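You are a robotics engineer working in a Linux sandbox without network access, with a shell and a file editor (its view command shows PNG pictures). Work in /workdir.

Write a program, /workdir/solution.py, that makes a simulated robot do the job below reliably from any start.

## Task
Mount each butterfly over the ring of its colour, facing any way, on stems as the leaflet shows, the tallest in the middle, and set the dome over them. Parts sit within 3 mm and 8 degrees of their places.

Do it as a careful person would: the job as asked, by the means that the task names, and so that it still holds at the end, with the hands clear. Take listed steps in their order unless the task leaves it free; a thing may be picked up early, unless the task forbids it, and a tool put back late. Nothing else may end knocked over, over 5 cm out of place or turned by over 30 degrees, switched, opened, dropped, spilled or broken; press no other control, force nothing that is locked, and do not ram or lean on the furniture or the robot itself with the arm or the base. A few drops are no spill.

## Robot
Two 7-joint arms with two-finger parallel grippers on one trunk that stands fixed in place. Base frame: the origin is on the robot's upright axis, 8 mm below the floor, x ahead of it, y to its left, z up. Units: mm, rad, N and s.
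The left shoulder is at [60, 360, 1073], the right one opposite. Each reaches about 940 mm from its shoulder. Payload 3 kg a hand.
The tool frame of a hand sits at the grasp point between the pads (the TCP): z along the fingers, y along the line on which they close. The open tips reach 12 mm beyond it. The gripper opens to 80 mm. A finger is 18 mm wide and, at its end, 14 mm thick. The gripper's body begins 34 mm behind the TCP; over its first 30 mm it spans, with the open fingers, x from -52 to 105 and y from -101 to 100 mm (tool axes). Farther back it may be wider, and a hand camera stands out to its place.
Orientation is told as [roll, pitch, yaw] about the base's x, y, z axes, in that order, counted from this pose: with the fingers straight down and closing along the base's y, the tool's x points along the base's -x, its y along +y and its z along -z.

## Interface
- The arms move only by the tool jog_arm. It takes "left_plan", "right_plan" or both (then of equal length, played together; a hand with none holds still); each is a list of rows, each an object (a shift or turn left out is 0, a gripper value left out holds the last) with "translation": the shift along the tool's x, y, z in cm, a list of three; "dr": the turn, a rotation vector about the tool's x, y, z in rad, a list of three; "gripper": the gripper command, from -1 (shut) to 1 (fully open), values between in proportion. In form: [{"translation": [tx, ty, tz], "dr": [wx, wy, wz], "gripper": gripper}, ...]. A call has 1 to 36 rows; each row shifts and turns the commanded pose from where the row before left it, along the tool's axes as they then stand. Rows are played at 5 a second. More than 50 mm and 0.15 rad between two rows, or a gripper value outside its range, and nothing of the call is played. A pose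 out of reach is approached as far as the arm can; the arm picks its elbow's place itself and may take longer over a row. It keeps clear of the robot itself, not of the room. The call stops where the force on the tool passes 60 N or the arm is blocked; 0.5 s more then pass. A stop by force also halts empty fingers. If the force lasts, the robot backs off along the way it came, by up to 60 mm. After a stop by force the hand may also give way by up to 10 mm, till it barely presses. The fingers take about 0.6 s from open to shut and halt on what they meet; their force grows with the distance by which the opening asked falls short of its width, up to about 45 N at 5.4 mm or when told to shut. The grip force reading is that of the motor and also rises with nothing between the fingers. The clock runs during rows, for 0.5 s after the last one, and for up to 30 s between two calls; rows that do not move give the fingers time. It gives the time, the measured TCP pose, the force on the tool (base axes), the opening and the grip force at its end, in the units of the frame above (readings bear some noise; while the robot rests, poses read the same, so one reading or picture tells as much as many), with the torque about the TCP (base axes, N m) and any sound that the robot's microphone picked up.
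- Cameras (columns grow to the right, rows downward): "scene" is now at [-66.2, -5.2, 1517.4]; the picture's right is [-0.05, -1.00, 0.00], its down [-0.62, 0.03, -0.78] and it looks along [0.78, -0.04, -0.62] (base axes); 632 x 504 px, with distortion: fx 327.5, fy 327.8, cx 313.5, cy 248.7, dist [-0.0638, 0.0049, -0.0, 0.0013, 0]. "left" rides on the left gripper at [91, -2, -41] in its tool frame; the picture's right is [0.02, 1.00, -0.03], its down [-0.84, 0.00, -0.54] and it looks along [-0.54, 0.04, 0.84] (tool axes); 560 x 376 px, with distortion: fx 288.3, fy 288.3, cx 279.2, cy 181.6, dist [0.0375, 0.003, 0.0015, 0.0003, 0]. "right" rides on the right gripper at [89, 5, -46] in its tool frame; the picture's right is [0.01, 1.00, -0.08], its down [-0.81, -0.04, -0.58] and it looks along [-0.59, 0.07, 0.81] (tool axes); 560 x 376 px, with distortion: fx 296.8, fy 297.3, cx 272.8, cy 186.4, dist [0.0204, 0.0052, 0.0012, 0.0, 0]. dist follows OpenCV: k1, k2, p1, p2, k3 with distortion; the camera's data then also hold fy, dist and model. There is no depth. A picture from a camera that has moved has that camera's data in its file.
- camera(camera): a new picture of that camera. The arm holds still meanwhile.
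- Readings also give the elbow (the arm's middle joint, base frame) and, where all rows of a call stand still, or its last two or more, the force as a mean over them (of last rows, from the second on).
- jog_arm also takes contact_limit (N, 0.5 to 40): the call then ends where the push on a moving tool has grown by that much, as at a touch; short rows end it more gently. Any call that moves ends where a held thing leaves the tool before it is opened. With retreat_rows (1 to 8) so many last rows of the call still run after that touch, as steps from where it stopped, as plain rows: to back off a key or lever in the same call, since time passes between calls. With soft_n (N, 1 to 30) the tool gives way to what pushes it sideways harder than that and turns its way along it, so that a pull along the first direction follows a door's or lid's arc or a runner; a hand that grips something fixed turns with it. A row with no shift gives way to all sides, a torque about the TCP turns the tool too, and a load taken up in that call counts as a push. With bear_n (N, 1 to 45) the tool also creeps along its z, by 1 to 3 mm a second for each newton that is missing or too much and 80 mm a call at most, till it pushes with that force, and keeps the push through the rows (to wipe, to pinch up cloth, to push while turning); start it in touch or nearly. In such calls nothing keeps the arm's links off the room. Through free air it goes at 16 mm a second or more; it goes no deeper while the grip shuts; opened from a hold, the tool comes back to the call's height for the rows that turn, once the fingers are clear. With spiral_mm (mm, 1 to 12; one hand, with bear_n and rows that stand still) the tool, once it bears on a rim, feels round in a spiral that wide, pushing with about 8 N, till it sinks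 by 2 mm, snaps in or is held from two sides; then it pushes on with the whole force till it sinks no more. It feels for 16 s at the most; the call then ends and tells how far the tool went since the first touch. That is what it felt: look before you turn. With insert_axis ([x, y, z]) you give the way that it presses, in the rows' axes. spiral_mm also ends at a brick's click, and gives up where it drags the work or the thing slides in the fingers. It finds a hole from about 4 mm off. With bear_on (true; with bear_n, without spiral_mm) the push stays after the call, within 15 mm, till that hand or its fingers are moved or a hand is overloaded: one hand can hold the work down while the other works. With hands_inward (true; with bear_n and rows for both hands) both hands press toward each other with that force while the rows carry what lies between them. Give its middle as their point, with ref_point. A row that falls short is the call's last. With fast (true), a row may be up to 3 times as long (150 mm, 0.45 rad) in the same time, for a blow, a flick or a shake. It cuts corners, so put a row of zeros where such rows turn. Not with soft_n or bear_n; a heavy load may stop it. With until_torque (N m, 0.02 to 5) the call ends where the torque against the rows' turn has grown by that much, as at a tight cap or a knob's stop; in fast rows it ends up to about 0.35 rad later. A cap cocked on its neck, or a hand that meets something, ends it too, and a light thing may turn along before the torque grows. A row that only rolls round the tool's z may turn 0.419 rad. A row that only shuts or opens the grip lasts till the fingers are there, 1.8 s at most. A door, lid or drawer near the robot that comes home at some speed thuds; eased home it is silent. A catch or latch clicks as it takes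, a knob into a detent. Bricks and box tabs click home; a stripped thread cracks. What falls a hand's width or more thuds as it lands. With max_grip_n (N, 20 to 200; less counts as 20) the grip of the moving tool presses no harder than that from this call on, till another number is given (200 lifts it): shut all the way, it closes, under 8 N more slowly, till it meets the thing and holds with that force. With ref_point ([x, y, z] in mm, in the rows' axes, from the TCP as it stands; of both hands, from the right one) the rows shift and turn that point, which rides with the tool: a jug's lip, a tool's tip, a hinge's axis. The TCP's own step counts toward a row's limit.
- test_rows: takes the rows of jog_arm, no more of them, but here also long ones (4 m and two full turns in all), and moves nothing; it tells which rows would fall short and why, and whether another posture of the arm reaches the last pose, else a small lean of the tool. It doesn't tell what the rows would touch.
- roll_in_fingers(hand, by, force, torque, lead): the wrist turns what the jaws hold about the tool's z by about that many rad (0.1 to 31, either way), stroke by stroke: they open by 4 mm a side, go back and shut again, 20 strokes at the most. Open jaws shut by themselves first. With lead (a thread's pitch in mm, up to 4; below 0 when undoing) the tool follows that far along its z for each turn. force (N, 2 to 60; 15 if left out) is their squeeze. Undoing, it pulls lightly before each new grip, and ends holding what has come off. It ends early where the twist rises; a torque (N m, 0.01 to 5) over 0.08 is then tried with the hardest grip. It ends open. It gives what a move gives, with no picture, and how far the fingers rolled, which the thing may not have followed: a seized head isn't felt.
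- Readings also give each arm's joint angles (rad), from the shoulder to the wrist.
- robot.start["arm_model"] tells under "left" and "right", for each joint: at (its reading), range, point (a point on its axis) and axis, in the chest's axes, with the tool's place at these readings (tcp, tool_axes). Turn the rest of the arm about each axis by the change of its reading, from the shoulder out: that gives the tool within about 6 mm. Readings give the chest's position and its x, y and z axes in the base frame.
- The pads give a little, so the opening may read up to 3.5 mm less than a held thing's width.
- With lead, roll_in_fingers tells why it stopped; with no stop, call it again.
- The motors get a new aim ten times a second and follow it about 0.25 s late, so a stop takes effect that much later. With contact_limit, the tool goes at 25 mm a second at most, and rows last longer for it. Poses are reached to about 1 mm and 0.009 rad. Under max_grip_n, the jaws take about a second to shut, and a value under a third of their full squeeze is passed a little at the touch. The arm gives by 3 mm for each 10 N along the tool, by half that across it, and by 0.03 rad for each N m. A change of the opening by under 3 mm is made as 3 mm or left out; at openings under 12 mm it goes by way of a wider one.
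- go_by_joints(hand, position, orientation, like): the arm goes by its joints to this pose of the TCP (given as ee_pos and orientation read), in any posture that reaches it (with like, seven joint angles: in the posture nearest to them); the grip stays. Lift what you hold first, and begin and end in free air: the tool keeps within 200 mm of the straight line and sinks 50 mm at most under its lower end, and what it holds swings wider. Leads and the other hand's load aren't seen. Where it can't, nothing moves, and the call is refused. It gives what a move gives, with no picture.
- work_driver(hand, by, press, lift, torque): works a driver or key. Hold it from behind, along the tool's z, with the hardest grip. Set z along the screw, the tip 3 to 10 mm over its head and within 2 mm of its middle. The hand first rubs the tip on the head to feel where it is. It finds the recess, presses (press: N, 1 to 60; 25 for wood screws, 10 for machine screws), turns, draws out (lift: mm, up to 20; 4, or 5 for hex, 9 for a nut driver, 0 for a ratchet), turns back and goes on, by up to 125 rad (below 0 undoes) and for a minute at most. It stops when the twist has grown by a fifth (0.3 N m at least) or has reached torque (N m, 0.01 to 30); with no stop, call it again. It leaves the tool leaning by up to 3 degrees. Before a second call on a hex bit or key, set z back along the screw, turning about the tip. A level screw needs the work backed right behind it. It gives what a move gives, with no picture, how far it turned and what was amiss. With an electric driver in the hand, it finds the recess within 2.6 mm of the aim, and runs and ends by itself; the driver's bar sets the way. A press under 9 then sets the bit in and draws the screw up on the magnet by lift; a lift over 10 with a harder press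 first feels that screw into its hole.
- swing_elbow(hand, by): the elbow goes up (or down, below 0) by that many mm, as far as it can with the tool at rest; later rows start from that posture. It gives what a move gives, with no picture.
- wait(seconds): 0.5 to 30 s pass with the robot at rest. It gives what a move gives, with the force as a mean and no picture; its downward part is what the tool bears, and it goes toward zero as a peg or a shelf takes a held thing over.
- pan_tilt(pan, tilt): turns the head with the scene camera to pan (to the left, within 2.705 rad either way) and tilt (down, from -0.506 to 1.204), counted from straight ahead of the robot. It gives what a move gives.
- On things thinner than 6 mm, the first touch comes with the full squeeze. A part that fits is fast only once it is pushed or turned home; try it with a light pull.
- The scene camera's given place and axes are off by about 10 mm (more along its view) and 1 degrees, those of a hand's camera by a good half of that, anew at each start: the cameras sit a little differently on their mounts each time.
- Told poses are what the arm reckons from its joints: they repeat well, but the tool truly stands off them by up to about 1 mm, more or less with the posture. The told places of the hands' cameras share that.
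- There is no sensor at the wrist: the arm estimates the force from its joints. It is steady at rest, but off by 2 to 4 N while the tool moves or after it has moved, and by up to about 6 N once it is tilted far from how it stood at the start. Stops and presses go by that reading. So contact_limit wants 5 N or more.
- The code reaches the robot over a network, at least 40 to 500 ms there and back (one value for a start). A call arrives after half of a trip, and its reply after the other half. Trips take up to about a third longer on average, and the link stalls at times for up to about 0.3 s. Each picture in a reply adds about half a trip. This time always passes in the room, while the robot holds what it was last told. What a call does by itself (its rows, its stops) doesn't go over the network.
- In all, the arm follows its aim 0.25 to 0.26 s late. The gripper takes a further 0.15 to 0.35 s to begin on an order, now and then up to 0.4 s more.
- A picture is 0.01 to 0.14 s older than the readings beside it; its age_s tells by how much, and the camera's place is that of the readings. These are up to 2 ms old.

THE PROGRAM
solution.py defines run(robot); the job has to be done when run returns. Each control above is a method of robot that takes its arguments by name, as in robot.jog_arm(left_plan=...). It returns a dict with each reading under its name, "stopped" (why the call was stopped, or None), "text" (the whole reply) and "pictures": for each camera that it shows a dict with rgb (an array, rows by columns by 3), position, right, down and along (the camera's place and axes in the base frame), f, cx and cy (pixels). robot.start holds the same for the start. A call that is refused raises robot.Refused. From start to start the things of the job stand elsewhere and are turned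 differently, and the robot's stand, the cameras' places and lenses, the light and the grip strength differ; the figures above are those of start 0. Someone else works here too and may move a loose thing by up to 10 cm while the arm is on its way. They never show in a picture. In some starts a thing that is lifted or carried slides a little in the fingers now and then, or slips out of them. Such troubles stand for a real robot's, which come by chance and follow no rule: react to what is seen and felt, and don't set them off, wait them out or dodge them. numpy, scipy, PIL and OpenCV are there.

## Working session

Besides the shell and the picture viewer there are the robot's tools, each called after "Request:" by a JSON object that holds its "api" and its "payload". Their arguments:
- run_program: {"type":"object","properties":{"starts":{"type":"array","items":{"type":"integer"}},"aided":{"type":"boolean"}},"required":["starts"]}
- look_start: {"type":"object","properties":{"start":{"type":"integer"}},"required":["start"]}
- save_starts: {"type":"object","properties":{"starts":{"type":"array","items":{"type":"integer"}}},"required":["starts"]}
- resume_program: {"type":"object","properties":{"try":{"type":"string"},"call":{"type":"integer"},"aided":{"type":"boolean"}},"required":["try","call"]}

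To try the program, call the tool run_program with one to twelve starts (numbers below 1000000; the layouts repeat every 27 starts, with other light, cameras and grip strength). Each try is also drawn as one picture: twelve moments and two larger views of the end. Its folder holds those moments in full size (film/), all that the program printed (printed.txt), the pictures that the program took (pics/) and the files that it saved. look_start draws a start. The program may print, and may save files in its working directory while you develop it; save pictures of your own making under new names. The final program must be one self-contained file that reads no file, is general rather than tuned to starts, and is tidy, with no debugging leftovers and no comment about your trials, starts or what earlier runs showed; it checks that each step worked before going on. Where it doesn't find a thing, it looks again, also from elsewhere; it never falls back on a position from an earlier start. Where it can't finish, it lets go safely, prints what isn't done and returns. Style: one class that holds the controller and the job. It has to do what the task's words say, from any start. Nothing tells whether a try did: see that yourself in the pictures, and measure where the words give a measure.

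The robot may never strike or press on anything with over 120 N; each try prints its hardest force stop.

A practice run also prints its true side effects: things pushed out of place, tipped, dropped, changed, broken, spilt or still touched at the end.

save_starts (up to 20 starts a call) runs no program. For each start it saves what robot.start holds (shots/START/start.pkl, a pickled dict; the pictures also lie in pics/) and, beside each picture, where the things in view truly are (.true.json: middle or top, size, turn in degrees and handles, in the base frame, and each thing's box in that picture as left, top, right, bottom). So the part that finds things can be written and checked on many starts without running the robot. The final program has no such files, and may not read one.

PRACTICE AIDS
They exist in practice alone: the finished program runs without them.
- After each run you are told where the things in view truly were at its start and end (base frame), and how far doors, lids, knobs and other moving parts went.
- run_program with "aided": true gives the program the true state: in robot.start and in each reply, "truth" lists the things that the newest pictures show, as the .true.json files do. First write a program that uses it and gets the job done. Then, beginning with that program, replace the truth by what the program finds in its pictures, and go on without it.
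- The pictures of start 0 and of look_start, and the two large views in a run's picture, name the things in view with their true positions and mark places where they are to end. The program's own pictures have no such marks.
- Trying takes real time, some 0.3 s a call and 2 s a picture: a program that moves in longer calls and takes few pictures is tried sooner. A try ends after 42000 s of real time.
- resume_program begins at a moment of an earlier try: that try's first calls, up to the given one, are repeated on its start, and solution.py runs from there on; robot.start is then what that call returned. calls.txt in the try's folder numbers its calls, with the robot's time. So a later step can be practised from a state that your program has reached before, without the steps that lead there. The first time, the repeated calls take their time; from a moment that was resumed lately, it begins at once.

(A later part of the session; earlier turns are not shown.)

```bash
cd /workdir && cat src/b_more.py src/c_see.py src/d_find.py
```

```text
def motion_rows(line, pivot):
    """How far each edge moves outward (px) with shifts along and turns about a pivot's axes."""
    slopes = line.slopes @ pivot[:3, :3]
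    return np.column_stack([slopes, np.cross(transform(inv(pivot), line.points), slopes)])


def robust_step(rows, lines, state, freedom):
    """A least-squares step onto the measured edges that heeds no strays, and the agreeing share."""
    offsets = np.concatenate([line.offsets for line in lines])
    plain = np.concatenate([line.weights for line in lines])
    rows, pull = rows * freedom, state / np.maximum(freedom, 1e-9)
    misses = offsets
    for width in (3, 1.5, 1, 0.7, 0.7):
        weighted = rows.T * (4 * plain / (1 + (misses / width) ** 2) ** 2)
        step = np.linalg.solve(weighted @ rows + np.eye(len(pull)), weighted @ offsets - pull)
        misses = offsets - rows @ step
    return step * freedom, plain[abs(misses) < 1].sum() / (len(plain) + 5)


def stem_balls(kind):
    return np.array([(0, 0, z, radius) for radius, bottom, top in TURNED[kind]
                     for z in np.linspace(bottom + 2, top - 1, int((top - bottom) / 4) + 1)])


def butterfly_balls():
    wings = [(side * x, y, WING_ROOT + WING_SLOPE * x - 1, 4) for side in (1, -1) for x, y in
             ((7, 3), (8, 9), (13, 12), (19, 13), (18, 7), (13, 3), (7, -4), (13, -5), (13, -11),
              (8, -12))]
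    body = [(0, y, 17, 3.5) for y in around(13, 6.5)]
    return np.array(wings + body + [(0, 0, 5, 6.5), (0, 0, 10, 6.5)])


def dome_balls():
    hoops = [(81, z) for z in range(4, 80, 15)] + [(76, 90), (66, 101), (52, 108), (30, 113)]
    return np.array([(*(radius * way + z * UP), 5) for radius, z in hoops for way in compass(32)]
                    + [(0, 0, 132, 14)])


def leaflet_balls(right, left):
    """Spheres just behind the face of the leaflet that stands between two points."""
    across, width = left - right, norm(left - right)
    foot = frame((left + right) / 2, np.arctan2(-across[0], across[1]) * UP)
    face = lattice([11], np.linspace(-1, 1, 32) * (width / 2 - 11),
                   np.arange(5, LEAFLET_ASPECT * width, 12))
    points = transform(foot @ frame(turn=(0, LEAFLET_LEAN, 0)), face.reshape(-1, 3))
    return np.column_stack([points, np.full(len(points), 14)])


BALLS = {"butterfly": butterfly_balls(), "dome": dome_balls(),
         **{kind: stem_balls(kind) for kind in STEM_LENGTHS}}


class DisplayBuilder:
    """Finds the kit, plans each grasp, and builds the display step by step."""

    def __init__(self, robot):
        self.robot = robot
        self.reading = robot.start
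        self.mounts = {camera: np.zeros(6) for camera in (*HANDS, "scene")}
        self.scale = 1.0
        self.parts = []
        self.plinth = None
        self.leaflet = np.zeros((0, 4))
        self.pegs = np.zeros((0, 3))
        self.steps = []
        self.troubles = 0
        self.costs = {}
        self.held = None
        self.working = None
        self.shoulders, self.lenses = {}, {}
        for hand in HANDS:
            self.shoulders[hand] = np.add(robot.start["chest position"], np.dot(
                robot.start["arm_model"][hand]["point"][0], robot.start["chest axes"]))
            self.lenses[hand] = inv(self.tool(hand)) @ camera_pose(robot.start["pictures"][hand])

    # ---- Seeing -------------------------------------------------------------------------------

    def photograph(self, camera):
        """Take a picture, with its layers of brassiness and lightness; fingers are blanked."""
        picture = self.robot.camera(camera=camera)["pictures"][camera]
        view = SimpleNamespace(
            camera=camera, rgb=np.asarray(picture["rgb"], np.float32), shift=np.zeros(3),
            told=camera_pose(picture),
            focal=np.array([picture["f"], picture.get("fy", picture["f"])]),
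            centre=np.array([picture["cx"], picture["cy"]]), dist=picture.get("dist", [0] * 5))
        self.place_camera(view)
        red, green, blue = np.moveaxis(view.rgb, -1, 0)
        layers = [0.43 * np.log(np.sqrt((red + 12) * (green + 12)) / (blue + 12)),
                  np.log(view.rgb.max(-1) + 40), (green - red) / (green + red + 20)]
        view.layers = cv2.GaussianBlur(np.dstack(layers), (0, 0), 0.8)
        if camera in HANDS:
            blank = np.zeros(red.shape, np.uint8)
            half = self.reading[camera + "_width"] / 2
            for side, (thick, back, front) in product((1, -1), ((15, -14, 13), (27, -34, -13))):
                corners = lattice((-11, 11), (side * (half - 1), side * (half + thick)),
                                  (back, front)).reshape(-1, 3)
                pixels = project(view, transform(self.tool(camera), corners))
                cv2.fillConvexPoly(blank, cv2.convexHull(pixels.astype(np.int32)), 1)
            view.layers[blank > 0] = np.nan
        return view

    def place_camera(self, view):
        view.pose = frame(view.shift) @ view.told @ frame(*self.mounts[view.camera].reshape(2, 3))

    def balls(self, thing):
        """Spheres (x, y, z, radius) that fill a thing where it is."""
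        balls = self.scale * BALLS[thing.kind]
        return np.column_stack([transform(thing.pose, balls[:, :3]), balls[:, 3]])

    def middle(self, thing):
        return self.balls(thing)[:, :3].mean(0)

    def outline(self, thing, view):
        """The edges of a thing that a view should show, leaving out those that parts cover."""
        eye = view.pose[:3, 3]
        rows = [PAINTED[thing.kind]] if thing.kind in PAINTED else []
        if thing.kind in TURNED:
            foot = transform(thing.pose, -TENON * UP)
            seated = foot[2] < self.ground(foot) - TENON / 2
            sections = [section for section in TURNED[thing.kind] if section[1] >= 0 or not seated]
            rows.append(turned_edges(sections, transform(inv(thing.pose), eye) / self.scale))
        rows = np.vstack(rows)
        points, kinds = transform(thing.pose, self.scale * rows[:, :3]), rows[:, 9].astype(int)
        pixels = project(view, points)
        shown = np.isfinite(sample(view.layers, pixels)[:, 0])
        rays, ranges = unit(points - eye), norm(points - eye, axis=1)
        for other in self.parts:
            if other is not thing and other.kind != "dome":
                balls = self.balls(other)
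                depth = rays @ (balls[:, :3] - eye).T
                crossed = ((balls[:, :3] - eye) ** 2).sum(1) - depth ** 2 < (balls[:, 3] + 1) ** 2
                alike = (kinds == BRASS_EDGE)[:, None]
                shown &= ~(crossed & (alike | (depth < ranges[:, None]))).any(1)
        slopes = (project(view, points[:, None] + 0.1 * np.eye(3)) - pixels[:, None]) / 0.1
        along, outward = (np.einsum("ni,nij->nj", rows[:, k:k + 3] @ thing.pose[:3, :3].T, slopes)
                          for k in (3, 6))
        normals = unit(along[:, ::-1] * (1, -1))
        normals *= np.sign((normals * outward).sum(1))[:, None]
        return SimpleNamespace(points=points[shown], kinds=kinds[shown], pixels=pixels[shown],
                               normals=normals[shown], count=shown.sum(), total=len(rows),
                               slopes=np.einsum("nij,nj->ni", slopes, normals)[shown])

    def likeness(self, things, views, shifts=np.zeros((1, 3)), gap=1.5):
        """For each shift, the evidence (above 0: for) that the views show the things there."""
        score = np.zeros(len(shifts))
        for thing, view in product(things, views):
            line = self.outline(thing, view)
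            if line.count:
                pixels = project(view, line.points + shifts[:, None])
                answer = np.clip(edge_answer(view, pixels, line.normals, line.kinds, gap), -0.5, 1)
                score += np.nansum(answer - 0.4, axis=1)
        return score

    def slide(self, thing, views, shifts, gap=2.0):
        """Move a thing by whichever shift suits the views best, and give that likeness."""
        shifts = shifts.reshape(-1, 3)
        scores = self.likeness([thing], views, shifts, gap)
        thing.pose = frame(shifts[scores.argmax()]) @ thing.pose
        return scores.max()

    def choose(self, thing, views, poses, shifts=np.zeros(3)):
        """Give a thing whichever pose, shifted along its axes, suits the views best."""
        tried = []
        for thing.pose in poses:
            tried.append((self.slide(thing, views, shifts @ thing.pose[:3, :3].T), thing.pose))
        score, thing.pose = max(tried, key=lambda pair: pair[0])
        return score

    def edge_offsets(self, thing, view, span):
        """A thing's outline, with how far outward (px) and how plainly each edge is seen."""
        line = self.outline(thing, view)
        line.offsets = line.weights = np.zeros(line.count)
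        if line.count:
            steps = around(span + 0.5, 0.5)
            pixels = line.pixels + steps[:, None, None] * line.normals
            answer = np.nan_to_num(edge_answer(view, pixels, line.normals, line.kinds, 1.25))
            before, middle, after = answer[:-2], answer[1:-1], answer[2:]
            peaks = np.where((middle >= before) & (middle > after), np.maximum(middle, 0), 0)
            best = (np.sqrt(peaks) * np.exp(-0.5 * (steps[1:-1, None] / span) ** 2)).argmax(0)
            at = (best, np.arange(line.count))
            bend = np.maximum(2 * middle[at] - before[at] - after[at], 1e-6)
            line.offsets = steps[best + 1] + np.clip((after[at] - before[at]) / bend, -1, 1) / 4
            line.weights = np.clip(1.5 * peaks[at] - 0.3, 0, 1)
        return line

    def fit(self, thing, views, freedom, pivot=None, spans=(4, 3, 2, 2)):
        """Fit a thing's pose to its edges, and give the share of them that then agree.

        freedom tells how far it may be off along and about the axes of the pivot.
        """
        pivot = thing.pose if pivot is None else pivot
        start, state = inv(pivot) @ thing.pose, np.zeros(7)
        for span in spans:
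            lines = [self.edge_offsets(thing, view, span) for view in views]
            rows = np.vstack([np.column_stack([motion_rows(line, pivot), line.kinds != BRASS_LINE])
                              for line in lines])
            step, agreed = robust_step(rows, lines, state, np.append(freedom, 0.5))
            state[:6] += step[:6]
            thing.pose = pivot @ frame(state[:3], state[3:6]) @ start
        return agreed

    def calibrate(self, marks, views):
        """Fit the marks, the kit's scale and the cameras' seats on the hands to all views."""
        sizes = [6] * (len(HANDS) + len(marks)) + [3] * len(views) + [1, len(HANDS)]
        slots = np.split(np.arange(sum(sizes)), np.cumsum(sizes)[:-1])
        mark_slots, view_slots = slots[2:2 + len(marks)], slots[2 + len(marks):-2]
        freedom = np.concatenate([(6, 6, 8, 0.015, 0.015, 0.015) * len(HANDS),
                                  (20, 20, 20, 0, 0, 0.3) * len(marks), [0.3] * 3 * len(views),
                                  [0.05], [0.5] * len(HANDS)])
        for span in (4, 3, 2):
            lines, blocks = [], []
            for (mark, mark_slot), (view, view_slot) in product(zip(marks, mark_slots),
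                                                                zip(views, view_slots)):
                line, hand = self.edge_offsets(mark, view, span), HANDS.index(view.camera)
                block = np.zeros((line.count, len(freedom)))
                block[:, slots[hand]] = -motion_rows(line, view.pose)
                block[:, mark_slot] = motion_rows(line, mark.pose)
                block[:, view_slot] = -line.slopes
                block[:, slots[-2][0]] = (line.slopes * (line.points - mark.pose[:3, 3])).sum(1)
                block[:, slots[-1][hand]] = 1
                lines.append(line)
                blocks.append(block)
            state = np.concatenate([*(self.mounts[hand] for hand in HANDS), [0] * 6 * len(marks),
                                    *(view.shift for view in views), [0] * (1 + len(HANDS))])
            step, agreed = robust_step(np.vstack(blocks), lines, state, freedom)
            self.scale *= 1 + step[slots[-2][0]]
            for hand, slot in zip(HANDS, slots):
                self.mounts[hand] += step[slot]
            for mark, slot in zip(marks, mark_slots):
                mark.pose = mark.pose @ frame(*step[slot].reshape(2, 3))
            for view, slot in zip(views, view_slots):
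                view.shift += step[slot]
                self.place_camera(view)
        return agreed

    def align(self, view, marks):
        """Shift a view's camera till the known marks lie where it shows them."""
        shifts = lattice(around(16, 1.6), around(16, 1.6), around(9, 9)).reshape(-1, 3)
        shifts = shifts @ view.pose[:3, :3].T
        scores = self.likeness(marks, [view], shifts, 2.0)
        if scores.max() > 10:
            view.shift -= shifts[scores.argmax()]
            self.place_camera(view)
        return scores.max() > 10

    # ---- Finding the kit ----------------------------------------------------------------------

    def on_kit(self, points):
        """Where points given in the plinth's nominal frame are."""
        return transform(self.plinth.pose, self.scale * np.asarray(points, float))

    def in_kit(self, points):
        return transform(inv(self.plinth.pose), points) / self.scale

    def over(self, top, points, margin=0):
        x, y, _ = np.moveaxis(self.in_kit(points), -1, 0)
        return np.minimum(np.minimum(x - top[0], top[1] - x),
                          np.minimum(y - top[2], top[3] - y)) > -margin

    def ground(self, points, margin=0):
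        """The height of the desk, tray, rack or plinth under the points."""
        height = DESK[4]
        for top in (TRAY, RACK):
            height = np.where(self.over(top, points, margin), top[4], height)
        radius = norm(self.in_kit(points)[..., :2], axis=-1) - margin
        height = np.select([radius < DOME_RADIUS - 3, radius < PLINTH_RADIUS], [0, -DOME_STEP],
                           height)
        return self.plinth.pose[2, 3] + self.scale * height

    def views_of(self, point, views, most=5):
        """The nearest views that show a point."""
        showing = [view for view in views
                   if np.isfinite(sample(view.layers, project(view, point[None]))).all()]
        return sorted(showing, key=lambda view: norm(view.pose[:3, 3] - point))[:most]

    def uncovered(self, view):
        """A view's layers with the known stems and butterflies blanked."""
        layers = view.layers.copy()
        for balls in (self.balls(part) for part in self.parts if part.kind != "dome"):
            depths = np.maximum(transform(inv(view.pose), balls[:, :3])[:, 2], 50)
            for pixel, radius in zip(project(view, balls[:, :3]).astype(int).tolist(),
                                     (balls[:, 3] + 1) * view.focal[0] / depths):
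                cv2.circle(layers, pixel, round(radius), (np.nan,) * 3, -1)
        return layers

    def spots(self, kind, fallen, views):
        """The places where the views best agree on something like a part of this kind."""
        heights, count, _ = SEARCHES[kind, fallen]
        pictures = [(view, self.uncovered(view)) for view in views]
        floor = self.on_kit(lattice(np.arange(-150, 260, 2), np.arange(-600, 460, 2), [0])[:, :, 0])
        floor[..., 2] = self.ground(floor) - TENON * (self.over(RACK, floor) & (not fallen))
        size, found = round(GRIPS[kind][0]), []
        axes = compass(16)[:8] if fallen and kind in TURNED else [UP]
        for grid, axis in product((floor + self.scale * z * UP for z in heights), axes):
            if kind == "butterfly":
                cue = pooled(views, [vein_cue(*picture, grid) for picture in pictures], grid)
                cue = cv2.GaussianBlur(cue, (0, 0), 3.5) - 0.8 * cv2.GaussianBlur(cue, (0, 0), 9)
            else:
                cues = [bar_cue(*picture, grid, axis, size / 2) for picture in pictures]
                cue = cv2.GaussianBlur(pooled(views, cues, grid), (0, 0), 0.8)
            peaks = (cue == maximum_filter(cue, size // 2)) & (cue > 0.01)
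            found += zip(cue[peaks], grid[peaks])
        spots = []
        for _, spot in sorted(found, key=lambda peak: -peak[0]):
            if len(spots) < count and all(norm((spot - other)[:2]) > size / 2 for other in spots):
                spots.append(spot)
        return spots

    def guesses(self, kind, fallen, spot):
        """The poses in which a loose part may rest at a spot."""
        grounds = [frame((*spot[:2], z)) for z in set(self.ground(spot + 6 * compass(4)))]
        if kind == "dome":
            return [frame(spot - KNOB * self.scale * UP)]
        if kind == "butterfly" and fallen:
            return [pose @ frame(turn=fall) @ frame(-18 * self.scale * UP)
                    for pose, fall in product(turned(frame(spot)), BUTTERFLY_FALLS)]
        if kind == "butterfly":
            return [pose for ground, lift in product(grounds, (0, PEG_HEIGHT))
                    for pose in turned(raised(ground, lift))]
        if fallen:
            lying = frame(turn=(0, np.pi / 2, 0)) @ frame(-STEM_LENGTHS[kind] / 2 * UP)
            return [pose @ lying for ground in grounds
                    for pose in turned(raised(ground, STEM_RADIUS))]
        rack = self.on_kit((0, 0, RACK[4]))[2]
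        return [raised(ground, self.scale * TENON * (abs(ground[2, 3] - rack) > 0.3))
                for ground in grounds]

    def is_taken(self, part):
        """Whether a known part of its sort, or for a stem a peg, is where a part would be."""
        rivals = [self.middle(other) for other in self.parts
                  if GRIPS[other.kind][0] == GRIPS[part.kind][0]]
        if part.kind in STEM_LENGTHS:
            rivals.extend(self.on_kit(self.pegs))
        return any(norm((rival - self.middle(part))[:2]) < 10 for rival in rivals)

    def detect(self, kinds, views, attitudes=(False, True)):
        """Add to the known parts those missing ones of these kinds that the views show."""
        places = [(kind, fallen, spot, self.guesses(kind, fallen, spot))
                  for fallen in attitudes if (kinds[0], fallen) in SEARCHES
                  for spot in self.spots(kinds[0], fallen, views) for kind in kinds]
        places += [(job.kind, False, self.on_kit(job.place), turned(self.goal(job)))
                   for job in self.open_jobs() if job.kind in kinds]
        hopefuls = []
        for kind, fallen, spot, poses in places:
            part, near = SimpleNamespace(kind=kind, colour=None), self.views_of(spot, views)
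            shifts = lattice(*(around(reach, 1.5) for reach in SEARCHES[kind, fallen][2]))
            score = self.choose(part, near[:3], poses, shifts)
            if len(near) > 1 and (score > -5 or kind == "dome"):
                self.settle(part, near)
                hopefuls.append((part, near))
        while hopefuls:
            scores = [self.likeness([part], near)[0] for part, near in hopefuls]
            part, near = hopefuls.pop(int(np.argmax(scores)))
            # The plinth's yellow and orange rings pass for brass, so more is asked there.
            on_plinth = norm(self.in_kit(self.middle(part))[:2]) < PLINTH_RADIUS
            if (max(scores) > (45 if on_plinth else 28) and not self.is_taken(part)
                    and part.kind in self.missing() and self.settle(part, near) > 0.4):
                self.parts.append(part)

    def settle(self, part, views):
        """Fit a resting part to the views, and give the share of its edges that agree."""
        if part.kind == "dome":
            knob, rim = (SimpleNamespace(kind=kind, pose=part.pose) for kind in ("knob", "rim"))
            self.slide(knob, views, lattice(around(8, 2), around(8, 2), around(14, 2)))
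            rim.pose = knob.pose
            self.slide(rim, views, lattice(around(21, 1.5), around(21, 1.5), around(6, 3)))
            top = transform(knob.pose, KNOB * self.scale * UP)
            lean = np.cross(UP, unit(top - rim.pose[:3, 3]))
            tries = [frame(top, lean + more) @ frame(-KNOB * self.scale * UP) for more in
                     lattice(around(0.06, 0.02), around(0.06, 0.02), [0]).reshape(-1, 3)]
            self.choose(part, views, tries)
            return self.fit(part, views, (5, 5, 5, 0.1, 0.1, 0))
        fallen, winged = part.pose[2, 2] < 0.99, part.kind == "butterfly"
        lean, turn = 0.15 * (fallen and winged), 0.2 * (fallen or winged)
        return self.fit(part, views, (4, 4, 4 * winged, lean, lean, turn), frame(self.middle(part)))

    def find_leaflet(self, views):
        """Find the leaflet by the pale line of its foot, to keep the hands off it."""
        xs, ys = np.arange(90, 260, 2), np.arange(-420, 360, 4)
        floor = self.on_kit(lattice(xs, ys, [DESK[4]])[:, :, 0])
        seen = np.ma.masked_invalid([sample(view.rgb + 0 * view.layers, project(view, floor))
                                     for view in views])
        paleness = np.log(np.ma.median(seen, axis=0).filled(0).min(-1) + 20)
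        rise = np.clip(paleness[4:] - paleness[:-4], 0, 0.4) - 0.2
        best = (5, None)
        for row, slope in product(range(8, len(rise)), around(0.25, 0.01)):
            rows = np.clip(np.rint(row + slope * ys / 2).astype(int), 0, len(rise) - 1)
            sums = np.cumsum(rise[rows, np.arange(len(ys))])
            last = (sums - np.minimum.accumulate(sums)).argmax()
            first = sums[:last + 1].argmin()
            if sums[last] - sums[first] > best[0]:
                best = (sums[last] - sums[first], floor[rows[[first, last]] + 2, [first, last]])
        if best[1] is not None:
            self.leaflet = leaflet_balls(*best[1])
```

```bash
cd /workdir && cat src/e_plan.py src/f_move.py
```

```text
    # ---- Planning -----------------------------------------------------------------------------

    def posture(self, hand, tools):
        """For tool poses, with the elbow up: the reach to spare, and the wrist's bend and roll."""
        x, z = tools[..., :3, 0], tools[..., :3, 2]
        flange = tools[..., :3, 3] - HAND_LENGTH * z - self.shoulders[hand]
        forearm = unit(flange)
        for _ in range(4):
            outward = unit(forearm - z * dot(forearm, z))
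            wrist = flange - WRIST_OFFSET * outward
            span, line = norm(wrist, axis=-1, keepdims=True), unit(wrist)
            cosine = (span ** 2 + FOREARM ** 2 - UPPER_ARM ** 2) / (2 * span * FOREARM)
            dip = FOREARM_KINK + np.arccos(np.clip(cosine, -1, 1))
            forearm = line * np.cos(dip) + unit(line * line[..., 2:] - UP) * np.sin(dip)
        bend = np.arccos(dot(forearm, z)) * (dot(outward, line) > 0)
        roll = np.arctan2(dot(np.cross(outward, x), z), -dot(outward, x))
        roll = (roll * (1 if hand == "right" else -1) + 2.36) % (2 * np.pi) - 2.36
        return REACH - span[..., 0], bend[..., 0], roll[..., 0]

    def effort(self, hand, tools):
        """How awkward tool poses are for an arm; infinite where it can't take them."""
        spare, bend, roll = self.posture(hand, tools)
        lean = np.arccos(np.clip(-tools[..., 2, 2], -1, 1))
        effort = (np.maximum(1 - spare / 25, 0) ** 2 + 8 * np.maximum(0.55 - bend, 0) ** 2
                  + 0.15 * roll ** 2 + 1.25 * lean ** 2 + 0.25 * lean)
        possible = (spare > 0) & (bend > 0.3) & (-1.8 < roll) & (roll < 3.4) & (lean < 1.2)
        return np.where(possible, effort, np.inf)

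    def obstacles(self, *but):
        """Spheres that fill the leaflet, the pegs and all known parts but these."""
        pegs = [(*self.on_kit(peg + z * UP), radius) for peg in self.pegs
                for z, radius in ((-4, 7), (7, 3))]
        return np.vstack([self.leaflet, *pegs, *(self.balls(part) for part in self.parts
                                                 if not any(part is other for other in but))])

    def clearance(self, hand, tool, opening, obstacles):
        """The least gap between the hand and the obstacles or, but for its fingers, the ground."""
        lens = np.repeat(self.lenses[hand][:3, 3] * (1, 0, 1), 2)
        boxes = np.vstack([FINGER_BOXES + np.repeat((0, opening / 2, 0), 2), HAND_BOXES,
                           CAMERA_BOX + lens])
        middles, halves = (boxes[:, 1::2] + boxes[:, ::2]) / 2, (boxes[:, 1::2] - boxes[:, ::2]) / 2
        near = obstacles[norm(obstacles[:, :3] - transform(tool, -110 * UP), axis=1) < 220]
        local = transform(inv(tool), near[:, :3])
        local[:, 1] = abs(local[:, 1])
        gaps = norm(np.maximum(abs(local[:, None] - middles) - halves, 0), axis=-1) - near[:, 3:]
        skin = lattice((-1, 1), around(1, 0.25), (-1, 1)).reshape(-1, 1, 3)
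        skin = middles[1:] + halves[1:] * skin
        skin = transform(tool, np.vstack([skin, skin * (1, -1, 1)]))
        floor = self.ground(skin, 4)
        floor[:, 1:] += CLUTTER_HEIGHT * ~self.over(CLUTTER_FREE, skin[:, 1:])
        heights = (skin[..., 2] - floor)[self.over(DESK, skin, 30)]
        return min(gaps.min(initial=99), heights.min(initial=99))

    def hidden_share(self, hand, tool, obstacles):
        """The share of what lies between the fingers that others overlap as seen from above it."""
        eye = (raised(tool, 35) @ self.lenses[hand])[:3, 3]
        others = obstacles[len(self.leaflet):]
        points = tool[:3, 3] - np.arange(0, 30, 5)[:, None] * UP
        depth = unit(points - eye) @ (others[:, :3] - eye).T
        miss = ((others[:, :3] - eye) ** 2).sum(1) - depth ** 2
        return (miss < (others[:, 3] + 4) ** 2).any(1).mean()

    def approach_cost(self, hand, tool, opening, obstacles, picking):
        """The cost of coming straight down to a tool pose; infinite if that can't be done.

        Also gives the pose, which for picking is lifted till the finger tips clear the ground.
        """
        tips = transform(tool, lattice((-9, 9), np.outer((1, -1), (opening / 2, opening / 2 + 14)),
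                                       [12]))
        lift = max((self.ground(tips, 1) + 1 - tips[..., 2]).max(), 0)
        if lift > (6 if picking else 2.5):
            return np.inf, tool
        tool, gap = raised(tool, lift * picking), np.inf
        for height in (0, 12, 28, 60, 120):
            gap = min(gap, self.clearance(hand, raised(tool, height), opening, obstacles))
            if gap < 2.5:
                return np.inf, tool
        cost = self.effort(hand, np.array([tool, raised(tool, 45)])).max()
        cost += 0.2 * lift + 4 * max(1 - gap / 12, 0) ** 2
        return cost + (self.hidden_share(hand, tool, obstacles) if picking else 0), tool

    def best_tool(self, hand, tools, opening, obstacles, bound, picking):
        """The cost, index and pose of the cheapest tool pose under a bound, or None."""
        efforts, best = self.effort(hand, tools), None
        for index in np.argsort(efforts):
            if efforts[index] >= bound:
                break
            key = (hand, tools[index].tobytes(), opening, obstacles.sum(), picking)
            if key not in self.costs:
                self.costs[key] = self.approach_cost(hand, tools[index], opening, obstacles, picking)
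            cost, tool = self.costs[key]
            if cost < bound:
                bound, best = cost, SimpleNamespace(cost=cost, index=index, tool=tool)
        return best

    def plan(self, kind, starts, goals, obstacles, bound):
        """The cheapest move under a bound that takes a part from any start to any goal, or None."""
        width, plays, heights = GRIPS[kind]
        tilts = np.array([frame(turn=(0, tilt, 0)) for tilt in np.radians(around(150, 5))])
        options, best = [], None
        for hand, height in product(HANDS, heights):
            grips = frame(self.scale * height * UP) @ tilts @ DOWNWARD @ frame(-PAD_POINT * UP)
            picks, places = (self.effort(hand, poses @ grips[:, None]).min(1)
                             for poses in (starts, goals))
            for play, (grip, pick, place) in product(plays, zip(grips, picks, places)):
                cost = (1.5 * plays.index(play) + 0.4 * heights.index(height)
                        + 0.3 * (hand != self.working))
                options.append((cost + pick + place, cost, place, hand, play, grip))
        for least, cost, rest, hand, play, grip in sorted(options, key=lambda option: option[0]):
            if least >= bound:
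                break
            opening = self.scale * width + 2 * play
            pick = self.best_tool(hand, starts @ grip, opening, obstacles, bound - cost - rest, True)
            place = pick and self.best_tool(hand, goals @ inv(starts[pick.index]) @ pick.tool,
                                            self.scale * width + plays[0], obstacles,
                                            bound - cost - pick.cost, False)
            if place:
                bound = cost + pick.cost + place.cost
                best = SimpleNamespace(cost=bound, hand=hand, opening=opening, pick=pick.tool,
                                       motion=goals[place.index] @ inv(starts[pick.index]))
        return best

    def free_spots(self, part, reach):
        """Places on the tray with room for a part that reaches so far, nearest the plinth first."""
        spots = self.on_kit(lattice(around(90, 10), np.arange(-380, 300, 10), [TRAY[4]]))
        spots = spots[~self.over(RACK, spots, reach + 15)]
        balls = np.vstack([self.obstacles(part), (*self.plinth.pose[:3, 3], PLINTH_RADIUS)])
        room = (cdist(spots[:, :2], balls[:, :2]) - balls[:, 3]).min(1)
        free = []
        for index in np.argsort(-room):
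            if room[index] > max(reach + 4, 20) and all(norm(spots[index] - spot) > 60
                                                        for spot in free):
                free.append(spots[index])
        return sorted(free, key=lambda spot: norm(spot - self.plinth.pose[:3, 3]))[:8]

    def rests(self, part, attitude):
        """Poses on free spots of the tray in which a part rests at an attitude, turned any way."""
        pose = frame(-attitude[:3, 3]) @ attitude
        balls = self.balls(SimpleNamespace(kind=part.kind, pose=pose))
        middle = balls[:, :3].mean(0) * (1, 1, 0)
        reach = (norm(balls[:, :2] - middle[:2], axis=1) + balls[:, 3]).max()
        foot = -self.scale * TENON * (part.kind in STEM_LENGTHS)
        pose[:3, 3] = -middle - UP * (foot if pose[2, 2] > 0.9 else min(balls[:, 2] - balls[:, 3]))
        yaws = np.arange(0, 2 * np.pi / (len(alike(part.kind, pose)) if pose[2, 2] > 0.9 else 1), 0.35)
        return [frame(spot, yaw * UP) @ pose for spot in self.free_spots(part, reach) for yaw in yaws]

    def plan_relay(self, part, goals, obstacles, bound):
        """The first half of the cheapest way to a goal by a stop on the tray, at the whole cost."""
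        best, starts = None, alike(part.kind, part.pose)
        for attitude in [np.eye(4)] + [part.pose] * int(part.pose[2, 2] < 0.9):
            for rests in (alike(part.kind, rest) for rest in self.rests(part, attitude)):
                onward = self.plan(part.kind, rests, goals, obstacles, bound - RELAY_COST)
                move = onward and self.plan(part.kind, starts, rests, obstacles,
                                            bound - RELAY_COST - onward.cost)
                if move:
                    move.cost += onward.cost + RELAY_COST
                    best, bound = move, move.cost
        return best

    # ---- Moving -------------------------------------------------------------------------------

    def tool(self, hand):
        turn = Rotation.from_euler("xyz", self.reading[hand + "_orientation"]).as_rotvec()
        return frame(self.reading[hand + "_ee_pos"], turn) @ DOWNWARD

    def coordinates(self, hand, tool):
        """A tool's position, lean and yaw, the yaw counted within the wrist's range."""
        axis = np.cross(tool[:3, 2], UP)
        lean = unit(axis) * np.arctan2(norm(axis), -tool[2, 2])
        level = frame(turn=-lean) @ tool @ DOWNWARD
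        away = tool[:3, 3] - self.shoulders[hand]
        middle = np.arctan2(away[1], away[0]) + (np.pi / 4 if hand == "right" else -np.pi / 4)
        yaw = middle + (yaw_of(level) - middle + np.pi) % (2 * np.pi) - np.pi
        return np.array([*tool[:3, 3], *lean, yaw])

    def between(self, hand, start, end, stride=45):
        """Tool poses from after one up to another, no more than a row's length apart."""
        first, last = self.coordinates(hand, start), self.coordinates(hand, end)
        change = last - first
        count = 1 + int(max(norm(change[:3]) / stride, (norm(change[3:6]) + abs(change[6])) / 0.14))
        return [frame(at[:3], at[3:6]) @ frame(turn=at[6] * UP) @ DOWNWARD
                for at in np.linspace(first, last, count + 1)[1:]]

    def play(self, hand, poses, opening=None, rest=0, **options):
        """Lead the tool through these poses; tell whether it got there without a stop."""
        steps = [inv(before) @ after for before, after in zip([self.tool(hand), *poses], poses)]
        rows = [{"translation": (step[:3, 3] / 10).tolist(),
                 "dr": Rotation.from_matrix(step[:3, :3]).as_rotvec().tolist()}
                for step in steps + [np.eye(4)] * rest]
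        if opening is not None:
            rows[0]["gripper"] = float(np.clip(opening / 40 - 1, -1, 1))
        for first in range(0, len(rows), 36):
            self.reading = self.robot.jog_arm(**{hand + "_plan": rows[first:first + 36]}, **options)
            if self.reading["stopped"]:
                return False
        return True

    def go(self, hand, *tools, stride=45, **options):
        """Move by way of these poses, through free air."""
        poses = [pose for start, end in zip([self.tool(hand), *tools], tools)
                 for pose in self.between(hand, start, end, stride)]
        arrived = self.play(hand, poses, **options)
        self.check_hold()
        if not arrived:
            raise RuntimeError(f"the {hand} arm was stopped: {self.reading['stopped']}")

    def descend(self, hand, goal, stride, force):
        """Come straight down to a pose, from close above it, but stop at a touch."""
        tool = self.tool(hand)
        above = raised(goal, tool[2, 3] - goal[2, 3])
        self.play(hand, self.between(hand, tool, above) + self.between(hand, above, goal, stride),
                  contact_limit=force)
        self.check_hold()

    def check_hold(self):
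        if self.held and self.reading[self.held.hand + "_width"] < 3:
            part, self.held = self.held.part, None
            self.forget(part)
            raise RuntimeError(f"the {part.kind} part left the fingers")

    def overhead(self, hand, tool, height):
        """The pose at a height over a tool pose, drawn in as far as the arm's reach asks."""
        tool = raised(tool, max(height - tool[2, 3], 0))
        inward = unit((self.shoulders[hand] - tool[:3, 3]) * (1, 1, 0))
        return frame(inward * max(-1.1 * self.posture(hand, tool)[0], 0)) @ tool

    def is_free(self, hand, tool, margin):
        """Whether the hand, and what it holds, keeps this margin at a pose."""
        load = self.held.part if self.held else None
        obstacles = self.obstacles(load)
        gap = self.clearance(hand, tool, self.reading[hand + "_width"], obstacles)
        if load:
            balls = self.balls(SimpleNamespace(kind=load.kind, pose=tool @ self.held.pose))
            gaps = cdist(balls[:, :3], obstacles[:, :3]) - balls[:, 3:] - obstacles[:, 3]
            gap = gaps.min(initial=gap)
        return gap > margin

    def travel(self, hand, goal, opening=None):
        """Go up, across at the lowest safe height, and down to a pose."""
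        start = self.tool(hand)
        hanging = norm(self.held.pose[:3, 3]) + TENON if self.held else 15
        safe = self.plinth.pose[2, 3] + (150 if "dome" in self.missing() else 70) + hanging
        lowest = max(safe, min(start[2, 3], goal[2, 3]))
        for height in lowest + np.arange(0, 260, 20):
            corners = [self.overhead(hand, pose, height) for pose in (start, goal)]
            if all(self.is_free(hand, pose, 15) for pose in self.between(hand, *corners, 20)):
                break
        self.go(hand, *corners, goal, opening=opening, rest=1)

    def work_with(self, hand):
        """Give the work to an empty hand, with its elbow up; the other goes out of the way."""
        if self.working not in (None, hand):
            self.travel(self.working, frame(PARKED[self.working]) @ DOWNWARD)
        fresh, self.working = hand != self.working, hand
        if hand and (fresh or abs(self.reading[hand + "_joint angles"][2]) > 1.3):
            if not fresh:
                self.travel(hand, frame(READY[hand]) @ DOWNWARD)
            with suppress(self.robot.Refused):
                self.reading = self.robot.go_by_joints(hand=hand, position=list(READY[hand]),
                                                       orientation=[0, 0, 0], like=list(ELBOW_UP))

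    def look(self, hand, target, heading, dip, distance, lowest=160):
        """A picture of a place from about the given direction; None if the arm can't get there."""
        lens, tries = self.lenses[hand], []
        for veer, sink, back, squint in product(around(1.2, 0.2), np.arange(0, 0.7, 0.15),
                                                (0, 0.15, 0.3, 0.5), (0, 0.2)):
            aim = frame(target, (heading + veer) * UP) @ frame(turn=(0, dip - sink, 0))
            eye = transform(aim, (-distance * (1 + back), 0, 0))
            tilt = dip - sink - squint - np.arcsin(lens[2, 2])
            tool = (frame(eye, (heading + veer) * UP) @ frame(turn=(0, tilt, 0)) @ DOWNWARD
                    @ frame(-lens[:3, 3]))
            if min(tool[2, 3], eye[2]) > self.plinth.pose[2, 3] + lowest:
                tries.append((abs(veer) + 2 * sink + 2 * back + 2 * squint, tool))
        for _, tool in sorted(tries, key=lambda pair: pair[0]):
            if np.isfinite(self.effort(hand, tool)) and self.is_free(hand, tool, 20):
                self.work_with(hand)
                self.travel(hand, tool, opening=80)
                return self.photograph(hand)
        return None
```

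```bash
cd /workdir && cat src/g_job.py
```

```text
    # ---- The survey ---------------------------------------------------------------------------

    def nearest_hands(self, point):
        return sorted(HANDS, key=lambda hand: norm(point - self.shoulders[hand]))

    def find_plinth(self):
        """Find the plinth from the head, then from the nearer hand; give that hand's view."""
        for gaze in (None, (0, 0.7), (0.5, 0.7), (-0.5, 0.7)):
            self.work_with(None)
            if gaze:
                self.reading = self.robot.pan_tilt(pan=gaze[0], tilt=gaze[1])
            score, pose = match_plinth(self.photograph("scene"), np.arange(300, 1200, 3),
                                       np.arange(-800, 800, 3), np.arange(700, 1001, 25))
            if score < 0.42:
                continue
            self.plinth = SimpleNamespace(kind="plinth", pose=pose)
            x, y, z = middle = pose[:3, 3]
            view = self.look(self.nearest_hands(middle)[0], middle, self.heading(), 0.9, 380, 220)
            if not view:
                continue
            score, pose = match_plinth(view, x + around(220, 2), y + around(200, 2),
                                       z + around(90, 15))
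            if score > 0.45:
                self.plinth.pose = pose
                if self.fit(self.plinth, [view], (20, 20, 20, 0, 0, 0.2)) > 0.4:
                    return view
        raise RuntimeError("the plinth is not to be seen")

    def measure_plinth(self, views):
        """See where the plinth now is, if the views show enough of it; give how far it moved."""
        plinth = SimpleNamespace(**vars(self.plinth))
        views = sorted(views, key=lambda view: -self.outline(plinth, view).count)[:3]
        if not views or self.outline(plinth, views[0]).count < 60:
            return 0
        if self.slide(plinth, views, lattice(around(5, 1), around(5, 1), [0])) < 0:
            poses = [self.plinth.pose @ frame(turn=yaw * UP) for yaw in around(0.3, 0.06)]
            self.choose(plinth, views[:1], poses, lattice(around(110, 3), around(110, 3), [0]))
        if self.fit(plinth, views, (3, 3, 1.5, 0, 0, 0.004)) < 0.55:
            raise RuntimeError("the plinth isn't where it was seen")
        for part in self.parts:
            if self.over(TRAY, part.pose[:3, 3]):
                part.pose = plinth.pose @ inv(self.plinth.pose) @ part.pose
        moved, self.plinth = norm((plinth.pose - self.plinth.pose)[:3, 3]), plinth
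        return moved

    def tour(self, hand):
        """A hand's views from its stations along the tray."""
        for y, heading, dip, distance in STATIONS[hand]:
            view = self.look(hand, self.on_kit((0, y, 0)), self.heading() + heading, dip, distance)
            if view:
                yield view

    def heading(self):
        """The way across the tray; each trouble varies it, so that no search is a repeat."""
        return yaw_of(self.plinth.pose) + 0.4 * np.sin(2 * self.troubles)

    def missing(self):
        """The kinds of the parts whose places aren't known."""
        kinds = [*STEM_OF_RING.values(), *["butterfly"] * len(RINGS), "dome"]
        for part in self.parts:
            kinds.remove(part.kind)
        return kinds

    def forget(self, part):
        self.parts = [other for other in self.parts if other is not part]

    def review(self, views):
        """Forget the parts that the views should show but don't, and find the missing ones."""
        self.measure_plinth(views)
        shifts = lattice(around(3, 1), around(3, 1), [0]).reshape(-1, 3)
        for part in self.parts:
            near = self.views_of(self.middle(part), views, 3)
            if len(near) > 1 and self.likeness([part], near, shifts).max() < -15:
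                self.forget(part)
        for family in (["butterfly"], ["dome"], STEM_LENGTHS):
            kinds = [kind for kind in family if kind in self.missing()]
            if kinds and len(views) > 1:
                self.detect(kinds, views)
        self.name_butterflies(views)

    def name_butterflies(self, views):
        unnamed = [part for part in self.parts if part.kind == "butterfly" and not part.colour]
        if unnamed:
            names = sorted(set(STEM_OF_RING) - {part.colour for part in self.parts})
            fields = PAINTED["butterfly"][:, :3] - 2 * PAINTED["butterfly"][:, 6:9]
            patches = [transform(part.pose, self.scale * fields) for part in unnamed]
            for part, name in zip(unnamed, self.name_colours(patches, views, names)):
                part.colour = name

    def name_colours(self, patches, views, names):
        """Share out colour names among patches of points, by their hue and saturation."""
        tints = []
        for patch in patches:
            seen = [sample(view.rgb, project(view, patch))
                    for view in self.views_of(patch.mean(0), views, 3)]
            hue, saturation, _ = colorsys.rgb_to_hsv(*np.nanmedian(np.vstack(seen), axis=0))
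            tints.append(saturation * np.exp(2j * np.pi * hue))
        known = [0.7 * np.exp(1j * np.radians(HUES[name])) if name in HUES else 0 for name in names]
        _, chosen = linear_sum_assignment(abs(np.subtract.outer(tints, known)) ** 2)
        return [names[index] for index in chosen]

    def survey(self):
        """Look the kit over with both hands, calibrating on the plinth and the butterflies."""
        views = [self.find_plinth()]
        self.parts = []
        self.calibrate([self.plinth], views)
        self.find_leaflet(views)
        for hand in self.nearest_hands(self.plinth.pose[:3, 3]):
            marks = [self.plinth] + self.parts
            for view in self.tour(hand):
                if self.align(view, marks):
                    self.calibrate(marks, [old for old in views if old.shift.any()] + [view])
                views.append(view)
            for view in views:
                self.place_camera(view)
            self.detect(["butterfly"], views, attitudes=[False])
        marks = [self.plinth] + self.parts
        aligned = [view for view in views if view.shift.any() or self.align(view, marks)]
        self.calibrate(marks, aligned)
        self.find_leaflet(views)
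        self.pegs = self.in_kit([mark.pose[:3, 3] for mark in marks])[1:]
        self.review(views)
        patches = [self.on_kit(ring + 9.5 * compass(16)) for ring in RINGS]
        self.steps = self.list_steps(self.name_colours(patches, views, sorted(STEM_OF_RING)))

    def inspect(self, place):
        """Review what is round a place, from two sides and, if a part is missing, from more."""
        target, views = np.append(place[:2], self.ground(place)), []
        for heading, dip in ((0.7, 1.0), (-0.7, 1.0), (0.0, 0.7), (1.5, 1.3)):
            view = self.look(self.nearest_hands(target)[0], target, self.heading() + heading, dip,
                             290)
            views += [view] if view else []
            if len(views) == 2 and not self.missing():
                break
        self.review(views)

    # ---- Handling parts -----------------------------------------------------------------------

    def close_in(self, part, move):
        """Measure a part from beside and from above its grasp, and give the pose to take it at."""
        hand, grasp = move.hand, inv(part.pose) @ move.pick
        aside = [raised(move.pick, height) @ frame((0, side, 0))
                 for height, side in product((75, 110), (55, -55, 30, -30))]
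        aside = [tool for tool in aside
                 if np.isfinite(self.effort(hand, tool)) and self.is_free(hand, tool, 12)]
        self.work_with(hand)
        self.travel(hand, (aside + [raised(move.pick, 75)])[0], opening=move.opening)
        views, shifts = [self.photograph(hand)], lattice(around(5, 1), around(5, 1), [0])
        if self.likeness([part], views, shifts.reshape(-1, 3)).max() > -8:
            hover = raised(move.pick, 35)
            self.go(hand, self.overhead(hand, hover, self.tool(hand)[2, 3]), hover, rest=1)
            views.append(self.photograph(hand))
            self.slide(part, views, shifts)
            if self.settle(part, views) > 0.3 and self.likeness([part], views[1:])[0] > -8:
                return part.pose @ grasp
        self.forget(part)
        raise RuntimeError(f"the {part.kind} part isn't where it was seen")

    def take(self, part, move):
        """Grasp a part, and note how it sits in the fingers."""
        hand, pick = move.hand, self.close_in(part, move)
        self.descend(hand, pick, 5, 10)
        miss = inv(self.tool(hand)) @ pick
        if norm(miss[:3, 3]) > 5:
            raise RuntimeError(f"the fingers can't get down to the {part.kind} part")
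        self.play(hand, [], opening=0, rest=1, max_grip_n=45 if part.kind == "dome" else 25)
        if abs(self.reading[hand + "_width"] + 1 - self.scale * GRIPS[part.kind][0]) > 3:
            self.play(hand, [], opening=move.opening, rest=1)
            self.forget(part)
            raise RuntimeError(f"the fingers didn't close on the {part.kind} part")
        # The jaws centre and square the part, so only a miss within the pads' plane remains.
        miss = inv(self.tool(hand)) @ pick
        miss = frame(miss[:3, 3] * (1, 0, 1), (0, np.arctan2(miss[0, 2], miss[2, 2]), 0))
        self.held = SimpleNamespace(hand=hand, part=part, origin=part.pose,
                                    pose=miss @ inv(pick) @ part.pose)

    def carried(self):
        return self.tool(self.held.hand) @ self.held.pose

    def measure_held(self, view):
        """See how the part now sits in the fingers."""
        part, tool = self.held.part, self.tool(self.held.hand)
        part.pose = self.carried()
        pads = tool @ frame(PAD_POINT * UP)
        shifts = np.append(0, np.arange(-20, 6, 0.5))[:, None] * UP
        scores = self.likeness([part], [view], shifts)
        if scores.max() > scores[0] + 6:
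            part.pose = frame(shifts[scores.argmax()]) @ part.pose
        swing = 0.05 if part.kind == "dome" else 0.004
        self.fit(part, [view], (0.2, 0.7, 0.2, 0.005, swing, 0), pads)
        self.held.pose = inv(tool) @ part.pose

    def bring(self, goal, height):
        """The tool pose that has the held part level with a goal, and so far above it."""
        part = self.carried()
        pose = frame(goal[:3, 3] + height * UP, np.cross(part[:3, 2], goal[:3, 2]))
        return pose @ frame(-part[:3, 3]) @ self.tool(self.held.hand)

    def lower(self, goal):
        """Ease the held part down toward a goal; give how far above it the part comes to rest."""
        hand = self.held.hand
        self.go(hand, self.bring(goal, 22), stride=15)
        way = goal[:3, 3] - self.carried()[:3, 3]
        if norm(way[:2]) > 5:
            raise RuntimeError(f"the {hand} arm doesn't get there")
        self.descend(hand, frame(way - 9 * UP) @ self.tool(hand), 2.2, 7)
        return self.carried()[2, 3] - goal[2, 3]

    def release(self):
        hand, part = self.held.hand, self.held.part
        part.pose, self.held = self.carried(), None
        width, plays, _ = GRIPS[part.kind]
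        self.play(hand, [], opening=self.scale * width + plays[0], rest=1)
        self.go(hand, raised(self.tool(hand), 45), stride=15, rest=1)

    def carry(self, goal, height):
        self.travel(self.held.hand, raised(goal @ inv(self.held.pose), height))

    def set_down(self, goal):
        """Put the held part down on the tray; an early touch is tried once more."""
        hand, part = self.held.hand, self.held.part
        self.carry(goal, 50)
        if self.lower(goal) > 2:
            self.descend(hand, raised(self.tool(hand), -25), 2.2, 7)
        self.release()
        part.pose = frame((part.pose - goal)[:3, 3] * (1, 1, 0)) @ goal

    def take_aim(self, job):
        """From above a job's place, measure the held part and the plinth."""
        hand = self.held.hand
        self.go(hand, self.bring(self.goal(job), AIM_HEIGHTS[job.kind]), stride=15, rest=1)
        for closer in range(1 + (job.kind == "dome")):
            if closer:
                self.descend(hand, self.bring(self.goal(job), 24), 5, 10)
            view = self.photograph(hand)
            self.measure_held(view)
            if self.measure_plinth([view]) > 8:
                raise RuntimeError("the plinth has been moved")

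    def seat(self, job):
        """Put the held part home. If it is blocked, aim anew and feel round for where it sinks."""
        centre = np.zeros((1, 3))
        for offsets in (centre, np.vstack([centre, 1.8 * compass(6), centre]), 3.5 * compass(10)):
            self.take_aim(job)
            highest = 0
            for offset in offsets:
                height = self.lower(frame(offset) @ self.goal(job))
                if -6 < height < max(4, highest - 6):
                    return
                highest = max(highest, height)
                self.go(self.held.hand, raised(self.tool(self.held.hand), 24 - height), stride=15)
        raise RuntimeError(f"the {job.name} doesn't go home")

    def mount(self, goal, job):
        """Carry the held part to its seat, put it home, and see that it sits there."""
        hand, part = self.held.hand, self.held.part
        self.carry(goal, AIM_HEIGHTS[job.kind])
        self.seat(job)
        self.release()
        part.pose = frame(self.on_kit(job.place), yaw_of(part.pose) * UP)
        view = self.photograph(hand)
        self.measure_plinth([view])
        home, high = (self.likeness([part], [view], lattice(around(1, 1), around(1, 1), heights)
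                                    .reshape(-1, 3)).max() for heights in (around(2, 1), (7, 9, 11)))
        if home < max(high - 5, 0):
            raise RuntimeError(f"the {job.name} isn't plainly seen in its place")

    # ---- The job ------------------------------------------------------------------------------

    def goal(self, job):
        return frame(self.on_kit(job.place))

    @staticmethod
    def suits(part, job):
        return (part.kind, part.colour) == (job.kind, job.colour)

    def fills(self, part, job):
        return (self.suits(part, job) and part.pose[2, 2] > 0.99
                and norm(part.pose[:3, 3] - self.on_kit(job.place)) < 5)

    def open_jobs(self):
        return [job for step in self.steps for job in step
                if not any(self.fills(part, job) for part in self.parts)]

    def is_walled_in(self, job, earlier):
        """Whether no hand can safely get at a job's place once the earlier jobs are done."""
        walls = [self.balls(SimpleNamespace(kind=other.kind, pose=self.goal(other)))
                 for other in earlier]
        poses = turned(self.goal(job))
        return not self.plan(job.kind, poses, poses, np.vstack([self.obstacles(), *walls]), 7)

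    def list_steps(self, colours):
        """The leaflet's steps, each a list of jobs: far rings first, low butterflies first."""
        stems, butterflies = ({kind: [] for kind in STEM_LENGTHS} for _ in range(2))
        for ring, colour in sorted(zip(RINGS, colours), key=lambda pair: -pair[0][0]):
            kind = STEM_OF_RING[colour]
            stems[kind].append(SimpleNamespace(kind=kind, colour=None, place=ring,
                                               name=f"{kind} stem of the {colour} ring"))
            butterflies[kind].append(SimpleNamespace(kind="butterfly", colour=colour,
                                                     place=ring + STEM_LENGTHS[kind] * UP,
                                                     name=f"{colour} butterfly"))
        dome = SimpleNamespace(kind="dome", colour=None, place=-DOME_STEP * UP, name="dome")
        long_stems, early, late = stems["medium"] + stems["tall"], [], []
        for job in stems["short"]:
            (early if self.is_walled_in(job, long_stems) else late).append(job)
        return [early, long_stems, late, *butterflies.values(), [dome]]

    def next_move(self, jobs):
        """The best move toward one of these jobs, with its part; a relay's job is None."""
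        best, bound, self.costs = None, np.inf, {}
        loose = [part for part in self.parts
                 if not any(self.fills(part, job) for step in self.steps for job in step)]
        for relay, job in product((False, True), jobs):
            if bound < (RELAY_COST + 2 if relay else 3):
                break
            goals = turned(self.goal(job))
            seats = [part for part in self.parts if job.kind == "butterfly"
                     and norm(part.pose[:2, 3] - goals[0][:2, 3]) < 5]
            for part in (part for part in loose if self.suits(part, job)):
                starts, obstacles = alike(part.kind, part.pose), self.obstacles(part, *seats)
                move = (self.plan_relay(part, goals, obstacles, bound) if relay else
                        self.plan(part.kind, starts, goals, obstacles, bound))
                if move:
                    move.part, move.job = part, None if relay else job
                    best, bound = move, move.cost
        if not best:
            why = "isn't found" if jobs[0].kind in self.missing() else "can't be reached"
            raise RuntimeError(f"the {jobs[0].name} {why}")
        return best

    def advance(self):
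        """Make one move in the first unfinished step."""
        names = [job.name for job in self.open_jobs()]
        step = next(step for step in self.steps if any(job.name in names for job in step))
        if names == ["dome"]:
            self.inspect(self.plinth.pose[:3, 3])
            if len(self.open_jobs()) != 1:
                return
        move = self.next_move([job for job in step if job.name in names])
        goal = move.motion @ move.part.pose
        self.take(move.part, move)
        if move.job:
            self.mount(goal, move.job)
        else:
            self.set_down(goal)

    def let_go(self):
        """Stand the held part on a free spot of the tray."""
        hand, part = self.held.hand, self.held.part
        poses = np.array([pose for rest in self.rests(part, np.eye(4))
                          for pose in alike(part.kind, rest)] + [self.held.origin])
        place = self.best_tool(hand, poses @ inv(self.held.pose), self.reading[hand + "_width"] + 8,
                               self.obstacles(part), np.inf, False)
        self.set_down(poses[place.index if place else -1])

    def recover(self):
        """After a trouble, free the hand and look again: close by, and all over if need be."""
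        if self.held:
            self.let_go()
        if self.working:
            self.inspect(self.tool(self.working)[:3, 3])
        if self.missing():
            self.search()

    def search(self):
        hands = sorted(HANDS, key=lambda hand: hand != self.working)
        self.review([view for hand in hands for view in self.tour(hand)])

    def withdraw(self):
        """Put down what may still be held, and take the hands out of the way."""
        with suppress(RuntimeError, self.robot.Refused):
            if self.held:
                self.let_go()
        with suppress(RuntimeError, self.robot.Refused):
            if self.held:
                drop = self.carried()[2, 3] - self.on_kit((0, 0, DESK[4]))[2]
                self.descend(self.held.hand, raised(self.tool(self.held.hand), -drop), 4, 7)
                self.release()
        with suppress(RuntimeError, self.robot.Refused):
            self.work_with(None)

    def run(self):
        """Build the display, and print what isn't done."""
        for hand in sorted(HANDS, key=lambda hand: -abs(self.tool(hand)[1, 3])):
            self.play(hand, self.between(hand, self.tool(hand), frame(PARKED[hand]) @ DOWNWARD))
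        troubled = False
        for _ in range(MOST_MOVES):
            try:
                if not self.steps:
                    self.survey()
                    troubled = bool(self.missing())
                elif troubled:
                    self.recover()
                    troubled = False
                elif self.open_jobs():
                    self.advance()
                else:
                    break
            except (RuntimeError, self.robot.Refused) as trouble:
                print(f"Trouble: {trouble}")
                troubled, self.troubles = True, self.troubles + 1
                if self.troubles > MOST_TROUBLES:
                    break
        self.withdraw()
        left_over = [job.name for job in self.open_jobs()] if self.steps else ["all of it"]
        print(f"Not done: {', '.join(left_over)}" if left_over else "The display is complete.")


def run(robot):
    DisplayBuilder(robot).run()
```

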